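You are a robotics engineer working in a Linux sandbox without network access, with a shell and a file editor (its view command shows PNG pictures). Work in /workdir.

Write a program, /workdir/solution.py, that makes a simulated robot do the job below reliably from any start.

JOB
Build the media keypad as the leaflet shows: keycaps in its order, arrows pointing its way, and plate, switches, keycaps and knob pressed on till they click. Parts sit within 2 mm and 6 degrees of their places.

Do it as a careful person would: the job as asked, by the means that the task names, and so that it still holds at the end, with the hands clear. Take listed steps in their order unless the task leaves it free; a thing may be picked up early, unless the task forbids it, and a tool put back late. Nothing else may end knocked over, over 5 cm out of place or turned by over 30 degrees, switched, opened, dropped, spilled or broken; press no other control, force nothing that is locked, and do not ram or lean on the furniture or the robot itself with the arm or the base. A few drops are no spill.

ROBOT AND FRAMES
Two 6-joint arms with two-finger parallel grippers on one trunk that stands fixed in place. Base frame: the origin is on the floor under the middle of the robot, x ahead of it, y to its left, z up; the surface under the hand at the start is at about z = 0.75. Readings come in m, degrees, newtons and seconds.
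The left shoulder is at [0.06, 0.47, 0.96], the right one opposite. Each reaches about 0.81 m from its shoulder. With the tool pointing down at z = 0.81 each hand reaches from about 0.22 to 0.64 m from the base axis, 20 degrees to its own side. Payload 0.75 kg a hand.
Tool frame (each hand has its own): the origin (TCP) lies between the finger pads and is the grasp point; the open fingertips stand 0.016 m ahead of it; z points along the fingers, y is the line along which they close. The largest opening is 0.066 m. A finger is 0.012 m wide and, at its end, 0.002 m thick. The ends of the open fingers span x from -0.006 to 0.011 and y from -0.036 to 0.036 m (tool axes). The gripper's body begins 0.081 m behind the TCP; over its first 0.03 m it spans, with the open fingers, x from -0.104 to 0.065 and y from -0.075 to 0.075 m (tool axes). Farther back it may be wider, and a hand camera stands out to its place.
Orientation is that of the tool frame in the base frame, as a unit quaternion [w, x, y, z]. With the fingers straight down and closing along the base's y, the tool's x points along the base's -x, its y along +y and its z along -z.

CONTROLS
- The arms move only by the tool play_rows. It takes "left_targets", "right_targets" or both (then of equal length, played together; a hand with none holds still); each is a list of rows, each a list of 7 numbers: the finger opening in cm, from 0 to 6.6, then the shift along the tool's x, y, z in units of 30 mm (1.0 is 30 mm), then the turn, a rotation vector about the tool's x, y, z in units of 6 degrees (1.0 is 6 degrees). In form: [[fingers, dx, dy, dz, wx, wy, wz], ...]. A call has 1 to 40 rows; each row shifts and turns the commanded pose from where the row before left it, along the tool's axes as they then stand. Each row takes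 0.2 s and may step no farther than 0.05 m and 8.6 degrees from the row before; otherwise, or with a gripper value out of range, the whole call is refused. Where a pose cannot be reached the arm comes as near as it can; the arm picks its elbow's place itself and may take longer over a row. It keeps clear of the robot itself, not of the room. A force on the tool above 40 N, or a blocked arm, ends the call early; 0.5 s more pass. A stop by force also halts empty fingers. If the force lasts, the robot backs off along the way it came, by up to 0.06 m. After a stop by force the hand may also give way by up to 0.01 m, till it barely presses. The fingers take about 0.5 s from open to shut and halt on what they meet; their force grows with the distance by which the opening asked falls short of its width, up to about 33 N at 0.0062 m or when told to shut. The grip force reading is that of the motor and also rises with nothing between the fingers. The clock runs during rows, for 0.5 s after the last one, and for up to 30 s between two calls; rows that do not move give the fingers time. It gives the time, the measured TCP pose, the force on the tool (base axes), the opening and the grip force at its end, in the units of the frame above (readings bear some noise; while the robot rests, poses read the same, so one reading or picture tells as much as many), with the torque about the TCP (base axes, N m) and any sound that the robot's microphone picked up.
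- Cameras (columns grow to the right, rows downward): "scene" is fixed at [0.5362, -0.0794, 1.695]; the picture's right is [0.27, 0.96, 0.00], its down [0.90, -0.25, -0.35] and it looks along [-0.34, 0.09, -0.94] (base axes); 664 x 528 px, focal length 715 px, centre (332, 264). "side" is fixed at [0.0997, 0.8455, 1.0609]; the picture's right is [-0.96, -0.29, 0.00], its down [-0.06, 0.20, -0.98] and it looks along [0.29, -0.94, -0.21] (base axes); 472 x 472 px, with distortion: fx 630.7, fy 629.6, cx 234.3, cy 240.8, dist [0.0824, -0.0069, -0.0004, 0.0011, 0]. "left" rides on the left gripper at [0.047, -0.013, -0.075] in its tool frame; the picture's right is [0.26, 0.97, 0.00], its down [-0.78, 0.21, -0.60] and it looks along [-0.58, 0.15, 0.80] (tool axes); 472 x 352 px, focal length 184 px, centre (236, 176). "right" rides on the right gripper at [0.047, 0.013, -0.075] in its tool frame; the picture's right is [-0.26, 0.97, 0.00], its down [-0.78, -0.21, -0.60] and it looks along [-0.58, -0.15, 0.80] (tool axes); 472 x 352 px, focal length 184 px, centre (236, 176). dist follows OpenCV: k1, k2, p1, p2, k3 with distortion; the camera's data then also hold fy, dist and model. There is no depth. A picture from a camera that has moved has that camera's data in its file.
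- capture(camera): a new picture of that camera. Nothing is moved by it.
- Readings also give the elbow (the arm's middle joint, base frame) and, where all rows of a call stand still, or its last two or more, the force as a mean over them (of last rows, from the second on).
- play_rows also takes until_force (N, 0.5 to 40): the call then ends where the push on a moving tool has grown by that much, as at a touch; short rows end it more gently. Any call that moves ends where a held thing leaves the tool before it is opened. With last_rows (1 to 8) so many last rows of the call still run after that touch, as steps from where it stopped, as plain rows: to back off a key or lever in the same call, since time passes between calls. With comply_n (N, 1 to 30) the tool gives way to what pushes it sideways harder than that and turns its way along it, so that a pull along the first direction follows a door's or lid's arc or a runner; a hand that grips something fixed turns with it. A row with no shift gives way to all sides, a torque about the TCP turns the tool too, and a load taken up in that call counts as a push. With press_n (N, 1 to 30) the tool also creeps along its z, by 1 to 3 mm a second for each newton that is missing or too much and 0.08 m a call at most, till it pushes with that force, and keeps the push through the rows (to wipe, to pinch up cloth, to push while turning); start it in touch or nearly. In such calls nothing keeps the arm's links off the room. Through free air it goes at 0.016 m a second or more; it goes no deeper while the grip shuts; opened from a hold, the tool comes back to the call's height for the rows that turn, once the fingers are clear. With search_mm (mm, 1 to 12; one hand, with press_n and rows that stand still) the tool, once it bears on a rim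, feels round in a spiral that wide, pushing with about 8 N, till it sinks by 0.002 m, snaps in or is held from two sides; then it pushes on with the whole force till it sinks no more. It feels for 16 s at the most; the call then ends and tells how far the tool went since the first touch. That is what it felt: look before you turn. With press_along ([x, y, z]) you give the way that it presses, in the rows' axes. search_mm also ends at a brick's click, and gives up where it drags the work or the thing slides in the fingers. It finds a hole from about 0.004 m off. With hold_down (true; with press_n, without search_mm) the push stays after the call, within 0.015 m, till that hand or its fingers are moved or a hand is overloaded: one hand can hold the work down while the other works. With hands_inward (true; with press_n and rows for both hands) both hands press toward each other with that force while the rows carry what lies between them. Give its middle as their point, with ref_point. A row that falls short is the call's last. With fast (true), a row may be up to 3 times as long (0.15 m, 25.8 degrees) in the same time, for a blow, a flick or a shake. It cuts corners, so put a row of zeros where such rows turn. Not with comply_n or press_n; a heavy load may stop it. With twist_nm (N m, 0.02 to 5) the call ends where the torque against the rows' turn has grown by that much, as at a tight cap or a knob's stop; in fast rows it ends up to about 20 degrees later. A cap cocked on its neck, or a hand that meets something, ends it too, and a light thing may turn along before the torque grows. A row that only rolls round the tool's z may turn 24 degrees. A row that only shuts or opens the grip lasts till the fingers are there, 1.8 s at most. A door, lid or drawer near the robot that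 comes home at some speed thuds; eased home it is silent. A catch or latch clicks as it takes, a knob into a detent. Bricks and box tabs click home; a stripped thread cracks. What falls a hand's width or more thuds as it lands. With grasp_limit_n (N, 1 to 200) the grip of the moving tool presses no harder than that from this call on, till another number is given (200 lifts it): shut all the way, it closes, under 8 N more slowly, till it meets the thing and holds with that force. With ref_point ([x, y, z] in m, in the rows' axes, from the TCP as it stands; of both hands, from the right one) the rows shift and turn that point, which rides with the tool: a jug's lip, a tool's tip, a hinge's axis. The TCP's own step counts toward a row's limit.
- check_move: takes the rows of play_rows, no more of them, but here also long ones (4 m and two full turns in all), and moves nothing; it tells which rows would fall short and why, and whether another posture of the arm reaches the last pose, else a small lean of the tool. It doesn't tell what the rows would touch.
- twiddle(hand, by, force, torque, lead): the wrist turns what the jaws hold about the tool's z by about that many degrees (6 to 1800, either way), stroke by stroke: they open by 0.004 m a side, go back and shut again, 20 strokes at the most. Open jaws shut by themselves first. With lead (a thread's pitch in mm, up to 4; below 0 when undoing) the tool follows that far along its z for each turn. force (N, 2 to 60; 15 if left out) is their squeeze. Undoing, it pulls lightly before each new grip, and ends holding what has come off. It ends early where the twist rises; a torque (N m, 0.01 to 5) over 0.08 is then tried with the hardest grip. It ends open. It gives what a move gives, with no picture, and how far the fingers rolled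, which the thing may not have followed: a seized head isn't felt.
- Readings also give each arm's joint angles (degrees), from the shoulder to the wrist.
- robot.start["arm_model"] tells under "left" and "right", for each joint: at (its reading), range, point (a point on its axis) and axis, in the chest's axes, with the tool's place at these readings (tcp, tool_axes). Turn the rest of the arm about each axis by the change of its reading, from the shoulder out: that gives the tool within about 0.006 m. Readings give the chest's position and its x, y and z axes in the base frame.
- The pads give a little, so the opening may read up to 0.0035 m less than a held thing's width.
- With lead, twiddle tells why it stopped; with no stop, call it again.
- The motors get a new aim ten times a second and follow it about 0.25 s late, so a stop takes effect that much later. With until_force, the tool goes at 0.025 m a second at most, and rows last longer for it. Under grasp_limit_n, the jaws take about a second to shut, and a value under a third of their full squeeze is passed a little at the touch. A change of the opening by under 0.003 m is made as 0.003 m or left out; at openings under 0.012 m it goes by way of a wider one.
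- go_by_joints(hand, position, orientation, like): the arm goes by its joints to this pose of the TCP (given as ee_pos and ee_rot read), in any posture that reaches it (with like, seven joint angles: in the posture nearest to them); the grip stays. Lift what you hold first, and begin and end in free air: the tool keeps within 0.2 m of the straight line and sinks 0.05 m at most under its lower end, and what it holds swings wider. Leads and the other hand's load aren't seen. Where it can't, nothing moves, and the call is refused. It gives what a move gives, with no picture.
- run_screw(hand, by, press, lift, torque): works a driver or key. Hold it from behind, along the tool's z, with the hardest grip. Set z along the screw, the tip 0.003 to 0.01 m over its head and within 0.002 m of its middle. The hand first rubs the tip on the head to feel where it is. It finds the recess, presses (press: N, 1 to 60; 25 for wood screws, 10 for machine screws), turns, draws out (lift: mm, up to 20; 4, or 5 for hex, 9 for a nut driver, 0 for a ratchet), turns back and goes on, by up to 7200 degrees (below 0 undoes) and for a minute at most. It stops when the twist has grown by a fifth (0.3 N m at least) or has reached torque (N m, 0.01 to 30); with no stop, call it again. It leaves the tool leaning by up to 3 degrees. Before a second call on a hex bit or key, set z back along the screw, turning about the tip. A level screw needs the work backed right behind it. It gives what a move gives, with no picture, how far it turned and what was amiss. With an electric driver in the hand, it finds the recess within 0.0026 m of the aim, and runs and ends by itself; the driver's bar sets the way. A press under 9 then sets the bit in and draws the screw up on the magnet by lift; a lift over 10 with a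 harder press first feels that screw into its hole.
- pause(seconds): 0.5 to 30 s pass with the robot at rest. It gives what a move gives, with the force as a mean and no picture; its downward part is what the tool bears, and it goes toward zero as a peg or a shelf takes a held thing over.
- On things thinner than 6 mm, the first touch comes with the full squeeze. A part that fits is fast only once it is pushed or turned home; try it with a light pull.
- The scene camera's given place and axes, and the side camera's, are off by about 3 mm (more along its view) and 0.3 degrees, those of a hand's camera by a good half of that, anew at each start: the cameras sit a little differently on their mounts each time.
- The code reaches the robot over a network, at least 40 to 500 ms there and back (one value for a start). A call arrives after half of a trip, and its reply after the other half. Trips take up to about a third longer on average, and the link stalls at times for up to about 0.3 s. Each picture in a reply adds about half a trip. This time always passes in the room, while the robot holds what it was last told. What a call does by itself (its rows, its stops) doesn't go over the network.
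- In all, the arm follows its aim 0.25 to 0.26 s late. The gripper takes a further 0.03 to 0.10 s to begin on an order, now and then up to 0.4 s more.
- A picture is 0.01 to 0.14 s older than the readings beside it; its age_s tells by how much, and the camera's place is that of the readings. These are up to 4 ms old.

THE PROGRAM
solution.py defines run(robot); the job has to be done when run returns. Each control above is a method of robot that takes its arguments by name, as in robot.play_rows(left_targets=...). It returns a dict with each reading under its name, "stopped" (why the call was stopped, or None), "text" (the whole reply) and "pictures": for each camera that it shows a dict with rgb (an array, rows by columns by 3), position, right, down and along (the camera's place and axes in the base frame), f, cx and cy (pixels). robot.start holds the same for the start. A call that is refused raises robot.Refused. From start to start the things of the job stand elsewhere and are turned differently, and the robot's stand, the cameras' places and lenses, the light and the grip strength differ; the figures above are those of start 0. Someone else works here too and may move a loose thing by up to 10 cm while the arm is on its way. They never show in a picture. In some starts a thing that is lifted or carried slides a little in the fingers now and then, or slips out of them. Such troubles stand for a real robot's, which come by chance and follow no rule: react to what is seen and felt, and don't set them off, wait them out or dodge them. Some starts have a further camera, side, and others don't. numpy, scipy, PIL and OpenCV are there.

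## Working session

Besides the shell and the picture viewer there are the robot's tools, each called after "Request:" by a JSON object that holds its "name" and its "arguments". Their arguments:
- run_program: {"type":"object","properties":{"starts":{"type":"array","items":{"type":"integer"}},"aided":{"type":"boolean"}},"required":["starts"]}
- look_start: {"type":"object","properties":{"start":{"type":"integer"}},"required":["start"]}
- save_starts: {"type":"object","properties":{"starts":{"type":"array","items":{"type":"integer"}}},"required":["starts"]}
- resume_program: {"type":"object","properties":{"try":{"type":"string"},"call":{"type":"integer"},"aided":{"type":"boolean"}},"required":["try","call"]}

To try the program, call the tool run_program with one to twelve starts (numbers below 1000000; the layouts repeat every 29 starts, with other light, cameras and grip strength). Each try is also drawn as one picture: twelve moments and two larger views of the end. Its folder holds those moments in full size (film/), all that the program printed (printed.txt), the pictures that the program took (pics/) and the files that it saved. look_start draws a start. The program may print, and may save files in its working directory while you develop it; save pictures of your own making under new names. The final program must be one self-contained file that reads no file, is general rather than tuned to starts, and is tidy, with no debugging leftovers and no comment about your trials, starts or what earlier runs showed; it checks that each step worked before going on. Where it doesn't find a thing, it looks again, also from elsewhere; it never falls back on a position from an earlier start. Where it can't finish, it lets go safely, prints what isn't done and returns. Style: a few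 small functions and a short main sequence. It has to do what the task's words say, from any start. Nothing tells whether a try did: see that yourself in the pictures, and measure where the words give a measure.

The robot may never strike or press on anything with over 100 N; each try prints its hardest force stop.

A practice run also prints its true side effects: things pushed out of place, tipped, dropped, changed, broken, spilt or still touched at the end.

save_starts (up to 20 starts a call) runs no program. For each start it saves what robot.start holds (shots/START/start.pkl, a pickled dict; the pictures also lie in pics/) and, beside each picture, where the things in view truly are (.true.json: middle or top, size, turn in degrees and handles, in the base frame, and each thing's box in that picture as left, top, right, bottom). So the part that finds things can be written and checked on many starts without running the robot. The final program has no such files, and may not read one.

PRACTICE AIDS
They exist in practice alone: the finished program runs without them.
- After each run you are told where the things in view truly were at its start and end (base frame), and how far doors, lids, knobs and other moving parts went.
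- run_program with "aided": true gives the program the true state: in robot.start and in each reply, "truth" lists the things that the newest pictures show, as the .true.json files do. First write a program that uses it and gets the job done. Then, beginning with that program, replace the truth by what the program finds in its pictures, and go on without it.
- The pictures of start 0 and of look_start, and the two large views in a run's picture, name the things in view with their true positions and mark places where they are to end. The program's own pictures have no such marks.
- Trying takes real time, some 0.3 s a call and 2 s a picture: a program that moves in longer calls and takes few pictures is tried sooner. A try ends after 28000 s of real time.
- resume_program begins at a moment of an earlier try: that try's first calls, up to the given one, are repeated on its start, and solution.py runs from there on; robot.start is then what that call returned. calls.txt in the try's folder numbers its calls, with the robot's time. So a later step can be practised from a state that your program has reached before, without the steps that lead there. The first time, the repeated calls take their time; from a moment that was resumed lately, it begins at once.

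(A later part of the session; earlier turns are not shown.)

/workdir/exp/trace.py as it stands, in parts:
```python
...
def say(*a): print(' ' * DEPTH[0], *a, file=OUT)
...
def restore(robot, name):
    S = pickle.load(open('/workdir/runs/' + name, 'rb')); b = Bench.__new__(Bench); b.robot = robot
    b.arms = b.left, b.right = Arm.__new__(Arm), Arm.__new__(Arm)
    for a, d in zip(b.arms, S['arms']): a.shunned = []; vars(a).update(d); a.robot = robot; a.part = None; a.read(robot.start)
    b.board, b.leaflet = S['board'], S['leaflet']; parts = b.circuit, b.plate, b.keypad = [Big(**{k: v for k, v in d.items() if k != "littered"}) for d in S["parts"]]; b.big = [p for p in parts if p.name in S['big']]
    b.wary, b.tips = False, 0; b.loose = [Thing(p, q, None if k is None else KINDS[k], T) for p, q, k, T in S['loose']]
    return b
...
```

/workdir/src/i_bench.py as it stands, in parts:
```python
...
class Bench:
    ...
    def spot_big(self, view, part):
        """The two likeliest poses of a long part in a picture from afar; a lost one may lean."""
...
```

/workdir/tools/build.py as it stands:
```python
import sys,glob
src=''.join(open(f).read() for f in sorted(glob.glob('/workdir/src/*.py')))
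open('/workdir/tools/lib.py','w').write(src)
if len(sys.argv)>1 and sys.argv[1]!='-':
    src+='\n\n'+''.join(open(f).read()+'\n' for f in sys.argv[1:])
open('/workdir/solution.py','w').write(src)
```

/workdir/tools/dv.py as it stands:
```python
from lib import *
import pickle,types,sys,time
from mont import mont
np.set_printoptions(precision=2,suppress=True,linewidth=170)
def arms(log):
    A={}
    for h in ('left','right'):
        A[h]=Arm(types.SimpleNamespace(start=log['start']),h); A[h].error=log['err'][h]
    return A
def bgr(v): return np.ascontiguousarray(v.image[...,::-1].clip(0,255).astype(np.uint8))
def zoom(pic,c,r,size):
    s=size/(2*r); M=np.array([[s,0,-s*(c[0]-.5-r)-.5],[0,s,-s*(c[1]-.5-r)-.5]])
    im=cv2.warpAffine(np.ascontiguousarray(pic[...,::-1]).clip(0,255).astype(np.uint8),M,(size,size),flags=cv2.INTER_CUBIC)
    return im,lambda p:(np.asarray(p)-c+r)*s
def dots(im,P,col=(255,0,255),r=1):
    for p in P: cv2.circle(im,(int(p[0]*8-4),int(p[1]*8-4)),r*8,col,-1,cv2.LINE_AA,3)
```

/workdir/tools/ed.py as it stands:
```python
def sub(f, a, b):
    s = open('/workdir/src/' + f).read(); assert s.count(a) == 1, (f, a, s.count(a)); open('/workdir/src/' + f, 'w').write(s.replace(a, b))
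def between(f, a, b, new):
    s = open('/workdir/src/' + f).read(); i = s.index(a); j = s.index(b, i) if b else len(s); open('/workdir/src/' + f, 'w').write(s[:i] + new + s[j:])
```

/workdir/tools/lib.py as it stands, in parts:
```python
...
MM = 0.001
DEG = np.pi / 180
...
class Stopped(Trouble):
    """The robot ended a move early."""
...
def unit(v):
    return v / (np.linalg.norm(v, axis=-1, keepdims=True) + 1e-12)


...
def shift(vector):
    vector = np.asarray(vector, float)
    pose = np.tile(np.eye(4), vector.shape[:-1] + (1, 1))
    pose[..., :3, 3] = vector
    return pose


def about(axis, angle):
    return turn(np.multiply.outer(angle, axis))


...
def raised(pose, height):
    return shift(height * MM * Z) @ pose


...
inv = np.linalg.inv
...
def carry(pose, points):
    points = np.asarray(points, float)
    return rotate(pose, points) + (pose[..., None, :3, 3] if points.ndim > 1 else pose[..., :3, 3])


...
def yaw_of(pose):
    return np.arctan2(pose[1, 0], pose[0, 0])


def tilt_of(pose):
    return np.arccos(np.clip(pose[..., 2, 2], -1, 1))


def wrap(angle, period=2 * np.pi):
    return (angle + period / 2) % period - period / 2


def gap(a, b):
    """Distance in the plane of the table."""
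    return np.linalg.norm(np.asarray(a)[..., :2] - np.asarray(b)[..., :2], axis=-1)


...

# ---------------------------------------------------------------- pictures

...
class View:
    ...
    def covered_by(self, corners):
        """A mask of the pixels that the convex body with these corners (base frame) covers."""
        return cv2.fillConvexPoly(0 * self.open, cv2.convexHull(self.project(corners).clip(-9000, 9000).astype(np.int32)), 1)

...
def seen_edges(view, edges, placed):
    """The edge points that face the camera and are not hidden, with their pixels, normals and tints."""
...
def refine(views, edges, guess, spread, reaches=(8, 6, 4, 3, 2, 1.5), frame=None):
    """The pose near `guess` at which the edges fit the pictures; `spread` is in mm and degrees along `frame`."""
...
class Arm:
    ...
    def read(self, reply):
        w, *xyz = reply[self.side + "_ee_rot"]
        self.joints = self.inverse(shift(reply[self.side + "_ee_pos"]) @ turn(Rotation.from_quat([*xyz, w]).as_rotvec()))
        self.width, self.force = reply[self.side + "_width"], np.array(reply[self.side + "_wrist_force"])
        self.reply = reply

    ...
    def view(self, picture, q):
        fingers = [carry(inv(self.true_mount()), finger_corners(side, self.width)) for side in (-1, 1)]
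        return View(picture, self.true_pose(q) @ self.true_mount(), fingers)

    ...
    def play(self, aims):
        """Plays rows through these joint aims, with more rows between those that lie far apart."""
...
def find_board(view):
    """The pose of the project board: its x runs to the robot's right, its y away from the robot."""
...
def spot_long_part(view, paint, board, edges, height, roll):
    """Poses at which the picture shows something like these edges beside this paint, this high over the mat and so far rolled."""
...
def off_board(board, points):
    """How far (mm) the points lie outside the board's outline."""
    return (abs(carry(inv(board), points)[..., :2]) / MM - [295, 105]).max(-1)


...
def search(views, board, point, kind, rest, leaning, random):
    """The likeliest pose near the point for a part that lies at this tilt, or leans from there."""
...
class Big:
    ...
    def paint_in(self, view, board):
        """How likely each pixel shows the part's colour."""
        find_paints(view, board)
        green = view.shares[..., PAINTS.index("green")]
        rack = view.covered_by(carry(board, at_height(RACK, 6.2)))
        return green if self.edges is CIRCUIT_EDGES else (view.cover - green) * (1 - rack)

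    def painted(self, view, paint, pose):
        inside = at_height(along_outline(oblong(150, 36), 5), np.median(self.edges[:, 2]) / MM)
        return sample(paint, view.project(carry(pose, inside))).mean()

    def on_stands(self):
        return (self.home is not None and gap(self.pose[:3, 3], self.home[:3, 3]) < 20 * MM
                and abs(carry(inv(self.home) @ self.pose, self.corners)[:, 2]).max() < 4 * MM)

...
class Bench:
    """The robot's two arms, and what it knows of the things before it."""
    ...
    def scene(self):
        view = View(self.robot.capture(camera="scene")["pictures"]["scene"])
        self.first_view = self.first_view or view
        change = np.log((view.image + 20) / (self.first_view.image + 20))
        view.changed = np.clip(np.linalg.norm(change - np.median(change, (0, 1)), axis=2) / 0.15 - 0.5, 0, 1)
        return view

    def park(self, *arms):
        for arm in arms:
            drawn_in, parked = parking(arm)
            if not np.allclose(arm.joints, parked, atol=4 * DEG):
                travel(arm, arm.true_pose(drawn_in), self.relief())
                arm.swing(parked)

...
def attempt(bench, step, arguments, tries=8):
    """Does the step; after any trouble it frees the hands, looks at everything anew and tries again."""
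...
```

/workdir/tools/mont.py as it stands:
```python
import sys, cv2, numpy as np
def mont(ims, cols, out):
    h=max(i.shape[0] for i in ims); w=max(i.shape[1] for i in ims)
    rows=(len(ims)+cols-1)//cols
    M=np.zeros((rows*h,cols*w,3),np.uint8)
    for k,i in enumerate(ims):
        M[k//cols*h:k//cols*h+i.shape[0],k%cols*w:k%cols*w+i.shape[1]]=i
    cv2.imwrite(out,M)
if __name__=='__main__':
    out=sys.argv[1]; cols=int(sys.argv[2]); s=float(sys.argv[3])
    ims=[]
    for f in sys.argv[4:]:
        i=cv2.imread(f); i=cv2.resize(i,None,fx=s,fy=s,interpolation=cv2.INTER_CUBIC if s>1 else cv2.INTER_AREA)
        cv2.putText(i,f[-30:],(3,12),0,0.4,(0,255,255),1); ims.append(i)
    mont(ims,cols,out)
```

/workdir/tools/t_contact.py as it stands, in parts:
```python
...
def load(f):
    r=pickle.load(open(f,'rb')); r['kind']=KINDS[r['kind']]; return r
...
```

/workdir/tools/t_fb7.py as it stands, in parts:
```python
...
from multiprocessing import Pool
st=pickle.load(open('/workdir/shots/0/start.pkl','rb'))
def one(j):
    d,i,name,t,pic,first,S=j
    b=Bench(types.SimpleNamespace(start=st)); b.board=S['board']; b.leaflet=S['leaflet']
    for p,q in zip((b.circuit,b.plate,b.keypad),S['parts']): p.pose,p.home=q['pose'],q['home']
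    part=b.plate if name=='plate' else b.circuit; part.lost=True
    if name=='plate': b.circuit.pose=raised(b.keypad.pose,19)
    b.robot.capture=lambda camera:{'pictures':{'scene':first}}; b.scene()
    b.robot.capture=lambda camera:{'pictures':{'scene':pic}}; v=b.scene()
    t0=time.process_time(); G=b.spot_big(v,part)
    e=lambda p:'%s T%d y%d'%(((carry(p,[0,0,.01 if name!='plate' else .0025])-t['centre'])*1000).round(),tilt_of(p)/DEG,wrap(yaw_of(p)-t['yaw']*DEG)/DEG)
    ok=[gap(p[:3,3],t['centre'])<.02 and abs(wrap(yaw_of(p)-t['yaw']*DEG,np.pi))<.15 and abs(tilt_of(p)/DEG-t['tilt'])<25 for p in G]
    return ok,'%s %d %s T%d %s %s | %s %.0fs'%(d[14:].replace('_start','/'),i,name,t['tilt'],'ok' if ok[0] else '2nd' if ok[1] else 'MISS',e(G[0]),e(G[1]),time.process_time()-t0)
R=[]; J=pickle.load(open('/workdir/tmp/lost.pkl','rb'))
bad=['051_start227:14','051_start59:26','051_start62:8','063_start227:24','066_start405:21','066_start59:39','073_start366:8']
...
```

```bash
cd /workdir/tools; cat > t_fb9.py <<'EOF'
from dv import *
from multiprocessing import Pool
import lib
st=pickle.load(open('/workdir/shots/0/start.pkl','rb'))
def one(j):
    d,i,name,t,pic,first,S=j
    b=Bench(types.SimpleNamespace(start=st)); b.board=S['board']; b.leaflet=S['leaflet']
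    for p,q in zip((b.circuit,b.plate,b.keypad),S['parts']): p.pose,p.home=q['pose'],q['home']
    part=b.plate if name=='plate' else b.circuit; part.lost=True
    if name=='plate': b.circuit.pose=raised(b.keypad.pose,19)
    b.robot.capture=lambda camera:{'pictures':{'scene':first}}; b.scene()
    b.robot.capture=lambda camera:{'pictures':{'scene':pic}}; v=b.scene()
    raw=part.paint_in(v,b.board); own=v.covered_by(carry(part.pose,part.corners)); paint=np.maximum(v.changed*(raw+1)/2,raw*own)
    G=[g for roll in (-45,-22,0,22,45) for g in spot_long_part(v,paint,b.board,part.edges,part.height,roll*DEG)]
    rows=[]
    for g in G:
        p,q=refine([v],part.edges,g,(2,2,.1,5,5,1.5),(3,2,1.5))
        ok=gap(p[:3,3],t['centre'])<.02 and abs(wrap(yaw_of(p)-t['yaw']*DEG,np.pi))<.15 and abs(tilt_of(p)/DEG-t['tilt'])<25
        homes=[o.home for o in b.big if o is not part and o.pose is not None and o.on_stands()]
        n=len(seen_edges(v,part.edges,inv(v.pose)@p)[0])
        rows.append([ok,q,part.painted(v,raw,p),part.painted(v,np.maximum(v.changed,own),p),tilt_of(p)/DEG,gap(p[:3,3],part.home[:3,3])<.012,any(gap(p[:3,3],h[:3,3])<.04 for h in homes),max(0,off_board(b.board,p[:3,3])+15)/100,n,*p[:2,3],yaw_of(p),part.painted(v,paint,p)])
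    return '%s %d %s T%d'%(d[14:].replace('_start','/'),i,name,t['tilt']),np.array(rows,float)
pickle.dump(list(Pool(2).imap(one,pickle.load(open('/workdir/tmp/lost.pkl','rb')))),open('/workdir/tmp/lostrows.pkl','wb'))
EOF
time python3 t_fb9.py
cat > t_fb10.py <<'EOF'
import pickle,numpy as np,itertools
R=pickle.load(open('/workdir/tmp/lostrows.pkl','rb'))
def score(w,show=False):
    a=b=0; M=[]
    for name,r in R:
        s=r[:,1]+w[0]*r[:,12]-w[1]*(r[:,4]/45)**w[3]+w[2]*r[:,5]-.3*r[:,6]-r[:,7]
        o=np.argsort(-s); best=r[o[0]]
        sec=next((r[k] for k in o if np.hypot(*(r[k,9:11]-best[9:11]))>.015 or abs(np.cos(r[k,11]-best[11]))<.95),best)
        a+=best[0]; b+=best[0] or sec[0]; ok=r[:,0]>0
        m=s[ok].max()-s[~ok].max() if ok.any() else -9; M.append(np.tanh(m/.05))
        if show and m<.03: k=np.flatnonzero(ok)[np.argmax(s[ok])] if ok.any() else 0; j=np.flatnonzero(~ok)[np.argmax(s[~ok])]; print(name,'m%.2f'%m,best[0],sec[0],'right',r[k,1:9].round(2),'wrong',r[j,1:9].round(2))
    return a,b,round(np.mean(M),3)
np.set_printoptions(suppress=True,linewidth=200)
for w in itertools.product((.3,.5),(0,.05,.1,.15,.2),(.15,),(1,2)): print(w,score(w))
score((.3,.1,.15,2),True)
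EOF
python3 t_fb10.py
```

```text
(0.3, 0, 0.15, 1) (np.float64(67.0), np.float64(71.0), np.float64(0.634))
(0.3, 0, 0.15, 2) (np.float64(67.0), np.float64(71.0), np.float64(0.634))
(0.3, 0.05, 0.15, 1) (np.float64(67.0), np.float64(73.0), np.float64(0.684))
(0.3, 0.05, 0.15, 2) (np.float64(66.0), np.float64(73.0), np.float64(0.683))
(0.3, 0.1, 0.15, 1) (np.float64(69.0), np.float64(74.0), np.float64(0.718))
(0.3, 0.1, 0.15, 2) (np.float64(68.0), np.float64(74.0), np.float64(0.723))
(0.3, 0.15, 0.15, 1) (np.float64(71.0), np.float64(74.0), np.float64(0.746))
(0.3, 0.15, 0.15, 2) (np.float64(70.0), np.float64(74.0), np.float64(0.753))
(0.3, 0.2, 0.15, 1) (np.float64(72.0), np.float64(74.0), np.float64(0.761))
(0.3, 0.2, 0.15, 2) (np.float64(71.0), np.float64(74.0), np.float64(0.776))
(0.5, 0, 0.15, 1) (np.float64(73.0), np.float64(74.0), np.float64(0.749))
(0.5, 0, 0.15, 2) (np.float64(73.0), np.float64(74.0), np.float64(0.749))
(0.5, 0.05, 0.15, 1) (np.float64(74.0), np.float64(75.0), np.float64(0.827))
(0.5, 0.05, 0.15, 2) (np.float64(74.0), np.float64(75.0), np.float64(0.827))
(0.5, 0.1, 0.15, 1) (np.float64(73.0), np.float64(76.0), np.float64(0.866))
(0.5, 0.1, 0.15, 2) (np.float64(74.0), np.float64(77.0), np.float64(0.859))
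(0.5, 0.15, 0.15, 1) (np.float64(73.0), np.float64(77.0), np.float64(0.858))
(0.5, 0.15, 0.15, 2) (np.float64(74.0), np.float64(76.0), np.float64(0.856))
(0.5, 0.2, 0.15, 1) (np.float64(73.0), np.float64(76.0), np.float64(0.847))
(0.5, 0.2, 0.15, 2) (np.float64(74.0), np.float64(76.0), np.float64(0.853))
050/227 8 plate T10 m0.01 1.0 0.0 right [  0.47   0.74   0.88   0.18   0.     0.     0.   162.  ] wrong [ 0.8   0.    0.06 46.87  0.    0.    0.    0.  ]
051/227 8 plate T10 m-0.03 0.0 1.0 right [  0.45   0.73   0.87   0.74   0.     0.     0.   161.  ] wrong [ 0.81  0.    0.11 46.77  0.    0.    0.    0.  ]
051/227 14 plate T11 m-0.10 0.0 0.0 right [  0.41   0.73   0.99   1.37   0.     0.     0.   166.  ] wrong [ 0.8   0.    0.46 46.81  0.    0.    0.    0.  ]
051/62 8 plate T11 m-0.20 0.0 0.0 right [  0.38   0.69   0.65   1.24   0.     0.     0.   162.  ] wrong [  0.59   0.     1.     0.96   0.     0.     0.   186.  ]
051/62 16 plate T0 m-0.00 0.0 1.0 right [  0.52   0.8    0.88   1.19   0.     0.     0.   166.  ] wrong [  0.61   0.     1.     5.05   0.     0.     0.   167.  ]
058/227 8 plate T10 m-0.01 0.0 1.0 right [  0.42   0.64   1.     0.71   0.     0.     0.   161.  ] wrong [  0.52   0.07   0.97   1.44   0.     0.     0.   191.  ]
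063/227 8 plate T10 m0.03 1.0 1.0 right [  0.46   0.74   0.88   0.77   0.     0.     0.   164.  ] wrong [  0.52   0.07   0.97   1.76   0.     0.     0.   191.  ]
063/227 16 plate T11 m-0.08 0.0 0.0 right [  0.43   0.72   0.97   0.65   0.     0.     0.   169.  ] wrong [ 0.8   0.    0.44 46.85  0.    0.    0.    0.  ]
063/227 24 plate T11 m-0.12 0.0 0.0 right [  0.41   0.61   0.97   2.3    0.     0.     0.   173.  ] wrong [ 0.8   0.    0.46 46.8   0.    0.    0.    0.  ]
063/227 32 plate T12 m-0.00 0.0 1.0 right [  0.5    0.64   0.97   4.05   0.     0.     0.   176.  ] wrong [ 0.8   0.    0.34 46.84  0.    0.    0.    0.  ]
066/227 8 plate T10 m0.03 1.0 0.0 right [  0.48   0.78   1.     4.2    0.     0.     0.   160.  ] wrong [ 0.81  0.    0.11 46.79  0.    0.    0.    0.  ]
066/405 21 circuit T13 m0.01 1.0 0.0 right [  0.13   0.04   0.92   2.7    0.     0.     0.   251.  ] wrong [  0.25   0.     0.08   0.97   0.     0.     0.   266.  ]
066/59 15 plate T28 m-0.02 0.0 1.0 right [  0.47   0.89   0.98  21.95   0.     0.     0.   227.  ] wrong [  0.59   0.01   1.     6.43   0.     0.     0.   241.  ]
066/59 39 plate T3 m-0.44 0.0 0.0 right [  0.74   0.86   0.96   5.25   0.     0.     0.82 197.  ] wrong [  0.49   0.03   0.94  10.98   0.     0.     0.   222.  ]
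073/366 8 plate T52 m-0.05 0.0 1.0 right [  0.41   0.49   0.98  45.3    0.     0.     0.   190.  ] wrong [  0.41   0.41   0.91  24.57   0.     0.     0.   221.  ]
real	7m27.982s
user	13m46.601s
sys	0m33.527s
```

```bash
cd /workdir/tools; sed -i 's/-.3\*r\[:,6\]-r\[:,7\]/-.3*r[:,6]-r[:,7]-(r[:,8]<80)/; s/product((.3,.5),(0,.05,.1,.15,.2),(.15,),(1,2))/product((.4,.5,.7),(0,.05,.1),(.15,),(1,))/; s/score((.3,.1,.15,2),True)/score((.5,0.05,.15,1),True)/' t_fb10.py; python3 t_fb10.py
```

```text
(0.4, 0, 0.15, 1) (np.float64(74.0), np.float64(76.0), np.float64(0.789))
(0.4, 0.05, 0.15, 1) (np.float64(75.0), np.float64(77.0), np.float64(0.835))
(0.4, 0.1, 0.15, 1) (np.float64(73.0), np.float64(77.0), np.float64(0.842))
(0.5, 0, 0.15, 1) (np.float64(74.0), np.float64(77.0), np.float64(0.806))
(0.5, 0.05, 0.15, 1) (np.float64(75.0), np.float64(77.0), np.float64(0.856))
(0.5, 0.1, 0.15, 1) (np.float64(73.0), np.float64(77.0), np.float64(0.866))
(0.7, 0, 0.15, 1) (np.float64(75.0), np.float64(77.0), np.float64(0.817))
(0.7, 0.05, 0.15, 1) (np.float64(76.0), np.float64(77.0), np.float64(0.867))
(0.7, 0.1, 0.15, 1) (np.float64(76.0), np.float64(77.0), np.float64(0.878))
050/227 8 plate T10 m0.02 1.0 0.0 right [  0.47   0.74   0.88   0.18   0.     0.     0.   162.  ] wrong [  0.44   0.68   0.99   1.11   0.     0.     0.   156.  ]
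051/227 14 plate T11 m-0.00 0.0 1.0 right [  0.41   0.73   0.99   1.37   0.     0.     0.   166.  ] wrong [  0.42   0.68   0.99   1.41   0.     0.     0.   165.  ]
051/62 8 plate T11 m-0.19 0.0 0.0 right [  0.35   0.29   0.95   1.08   0.     0.     0.   170.  ] wrong [  0.59   0.     1.     0.96   0.     0.     0.   186.  ]
058/227 8 plate T10 m0.00 1.0 0.0 right [  0.41   0.71   0.99   1.32   0.     0.     0.   162.  ] wrong [  0.41   0.66   1.     0.51   0.     0.     0.   154.  ]
063/227 24 plate T11 m-0.01 0.0 1.0 right [  0.39   0.7    0.99   1.14   0.     0.     0.   174.  ] wrong [  0.41   0.68   0.97   1.67   0.     0.     0.   160.  ]
066/405 21 circuit T13 m0.03 1.0 0.0 right [  0.13   0.04   0.92   2.7    0.     0.     0.   251.  ] wrong [  0.21   0.05   0.68  50.2    0.     0.     0.   177.  ]
066/59 39 plate T3 m-0.35 0.0 0.0 right [  0.74   0.86   0.96   5.25   0.     0.     0.82 197.  ] wrong [  0.49   0.03   0.94  10.98   0.     0.     0.   222.  ]
073/366 8 plate T52 m0.02 1.0 0.0 right [  0.41   0.49   0.98  45.3    0.     0.     0.   190.  ] wrong [  0.41   0.41   0.91  24.57   0.     0.     0.   221.  ]
```

```bash
cd /workdir/tools; python3 - <<'EOF'
from ed import *
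between('i_bench.py','    def spot_big(self, view, part):','    def scene(self):','''    def spot_big(self, view, part):
        """The two likeliest poses of a long part in a picture from afar; a lost one may lean."""
        paint = part.paint_in(view, self.board)
        if part.lost and view.changed is not None:
            paint = np.maximum(view.changed * (paint + 1), 2 * paint * view.covered_by(carry(part.pose, part.corners)))
        homes = [other.home for other in self.big if other is not part and other.pose is not None and not other.lost and other.on_stands()]

        def worth(fit):
            pose, quality = fit
            own = part.home is not None and gap(pose[:3, 3], part.home[:3, 3]) < 12 * MM
            taken = any(gap(pose[:3, 3], home[:3, 3]) < 40 * MM for home in homes)
            edge_on = pose[:3, 2] @ unit(view.pose[:3, 3] - pose[:3, 3]) < 0.2
            odd = np.clip((off_board(self.board, pose[:3, 3]) + 15) / 100, 0, 0.3) + 0.09 * tilt_of(pose) + edge_on
            return quality + 0.3 * part.painted(view, paint, pose) + 0.15 * own - 0.3 * taken - odd

        rolls, give = ((-45, -22, 0, 22, 45), 5) if part.lost else ((0,), 0.1)
        guesses = [guess for roll in rolls for guess in spot_long_part(view, paint, self.board, part.edges, part.height, roll * DEG)]
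        fits = [refine([view], part.edges, guess, (2, 2, 0.1, give, give, 1.5), (3, 2, 1.5)) for guess in guesses]
        best, *others = [pose for pose, _ in sorted(fits, key=worth, reverse=True)]
        return best, max(others, key=lambda pose: gap(pose[:3, 3], best[:3, 3]) > 15 * MM or abs(pose[:3, 0] @ best[:3, 0]) < 0.95)

''')
EOF
grep -n "def scene" -B3 -A8 ../src/i_bench.py; cd ..; python3 tools/build.py -; cd tools; cat t_spot.py | head -30; (time python3 t_fb7.py) 2>&1
```

```text
141-        best, *others = [pose for pose, _ in sorted(fits, key=worth, reverse=True)]
142-        return best, max(others, key=lambda pose: gap(pose[:3, 3], best[:3, 3]) > 15 * MM or abs(pose[:3, 0] @ best[:3, 0]) < 0.95)
143-
144:    def scene(self):
145-        view = View(self.robot.capture(camera="scene")["pictures"]["scene"])
146-        self.first_view = self.first_view or view
147-        change = np.log((view.image + 20) / (self.first_view.image + 20))
148-        view.changed = np.clip(np.linalg.norm(change - np.median(change, (0, 1)), axis=2) / 0.15 - 0.5, 0, 1)
149-        return view
150-
151-    def park(self, *arms):
152-        for arm in arms:
import sys,importlib,glob,pickle,types,numpy as np
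L=importlib.import_module(sys.argv[1]); out=[]
for d in sorted(sum([glob.glob(f'/workdir/runs/{r}_*') for r in sys.argv[2].split(',')],[])):
    P=pickle.load(open(d+'/pics.pkl','rb')); tag,pic,C,T,w,truth,fits,side=P[0]
    if tag!='scene' or not truth: continue
    b=L.Bench.__new__(L.Bench); MM=L.MM
    L.Arm=lambda *a:None; b=L.Bench(None); v=L.View(pic); b.board,_=L.find_board(v); b.leaflet=L.find_leaflet(v,b.board)
    b.plate.home,b.circuit.home=b.board@L.shift(np.array([[-195,-45,8],[-195,45,8]])*MM)
    for p in b.big[:2]: p.pose,_=b.spot_big(v,p)
    t=[t for t in truth if 'circ' in t['name']][0]; p=b.circuit.pose
    q=L.refine([v],L.CIRCUIT_EDGES,p,(2,2,.1,.1,.1,1.5),(1.5,))[1]; qr=L.refine([v],L.CIRCUIT_EDGES,p@L.HALF_TURNS[1],(2,2,.1,.1,.1,1.5),(2,1.5))[1]
    rel=(L.inv(b.board)@p)[:2,3]/MM
    print(d[-7:],((p[:2,3]-t['centre'][:2])/MM).round(),round((L.yaw_of(p)/L.DEG-t['yaw']+180)%360-180,1),rel.round(1),'q%.2f r%.2f'%(q,qr),flush=True)
051/62 8 plate T11 MISS [ 19. -44.   1.] T0 y-9 | [  5. -53.   1.] T0 y-10 13s
063/227 24 plate T11 2nd [-2. 24. -9.] T1 y-1 | [ 1. -2. -8.] T1 y177 13s
79 77 78

real	9m19.010s
user	16m35.800s
sys	0m55.247s
```

```bash
cd /workdir/tools; cat > t_spot3.py <<'EOF'
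from dv import *
import glob,os
from multiprocessing import Pool
st=pickle.load(open('/workdir/shots/0/start.pkl','rb'))
def one(d):
    if not os.path.exists(d+'/pics.pkl'): return
    tag,pic,C,T,w,truth,fits,side=pickle.load(open(d+'/pics.pkl','rb'))[0]
    if tag!='scene' or not truth or 'get_ready' not in open(d+'/out.txt').read(): return
    b=Bench(types.SimpleNamespace(start=st)); b.robot.capture=lambda camera:{'pictures':{'scene':pic}}; v=b.scene()
    b.board,_=find_board(v); b.plate.home,b.circuit.home=b.board@shift(np.array([[-195,-45,8],[-195,45,8]])*MM); out=[]
    for p,n in zip(b.big,('switch plate','circuit','keypad case')):
        p.pose,_=b.spot_big(v,p); t=[t for t in truth if n in t['name']][0]
        e=gap(p.pose[:3,3],t['centre'])/MM; y=wrap(yaw_of(p.pose)-t['yaw']*DEG,np.pi if n=='keypad case' else 2*np.pi)/DEG
        if e>11 or abs(y)>4: out.append('%s %.0f %.0f'%(n,e,y))
    return d[14:],out
R=[r for r in Pool(2).imap(one,sorted(sum([glob.glob(f'/workdir/runs/{r}_*') for r in sys.argv[1:]],[]))) if r]
print(len(R),[r for r in R if r[1]])
EOF
time python3 t_spot3.py 060 063 066 067 068 072 073
```

```text
80 [('068_start354', ['switch plate 11 -0', 'circuit 11 -0', 'keypad case 12 1']), ('072_start155', ['circuit 11 -0', 'keypad case 11 -1'])]
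real	6m28.239s
user	11m42.917s
sys	0m30.282s
```

```bash
cd /workdir; cat > exp/e28.py <<'EOF'
import os, re
START = int(re.search(r'start(\d+)', os.getcwd())[1]); RNG = np.random.default_rng(START); COUNT = {}
travel_ = travel
def travel(arm, goal, relief):
    who = sys._getframe(1).f_code.co_name; name = arm.part and arm.part.name
    if who == 'lay_down' and name == 'plate' and START != 366:
        COUNT[name] = COUNT.get(name, 0) + 1
        if COUNT[name] == 1:
            travel_(arm, raised(goal, RNG.uniform(0, 15)) @ shift([RNG.uniform(-20, 20) * MM, RNG.choice([-1, 1]) * RNG.uniform(18, 36) * MM, 0]) @ about(Z, RNG.uniform(-20, 20) * DEG), relief)
            arm.grip = arm.width + 10 * MM; arm.play([arm.aim] * 2); say('DROPPED', name)
            raise Stopped('dropped ' + name)
    travel_(arm, goal, relief)
def main(robot):
    b = Bench(robot)
    for step in (Bench.get_ready, fit_circuit_board, fit_plate): attempt(b, step, [])
    print('PLATE OK', b.left.clicks); b.park(*b.arms)
EOF
sed -i 's/b.wary, b.tips = False, 0;/b.wary, b.tips, b.first_view = False, 0, None;/' exp/trace.py
python3 tools/build.py exp/trace.py exp/e28.py; python3 -c "import solution"; rm -f out.txt
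```

```text
Traceback (most recent call last):
  File "<string>", line 1, in <module>
    import solution
  File "/workdir/solution.py", line 1940, in <module>
    START = int(re.search(r'start(\d+)', os.getcwd())[1]); RNG = np.random.default_rng(START); COUNT = {}
                ~~~~~~~~~~~~~~~~~~~~~~~~~~~~~~~~~~~~~^^^
TypeError: 'NoneType' object is not subscriptable
```

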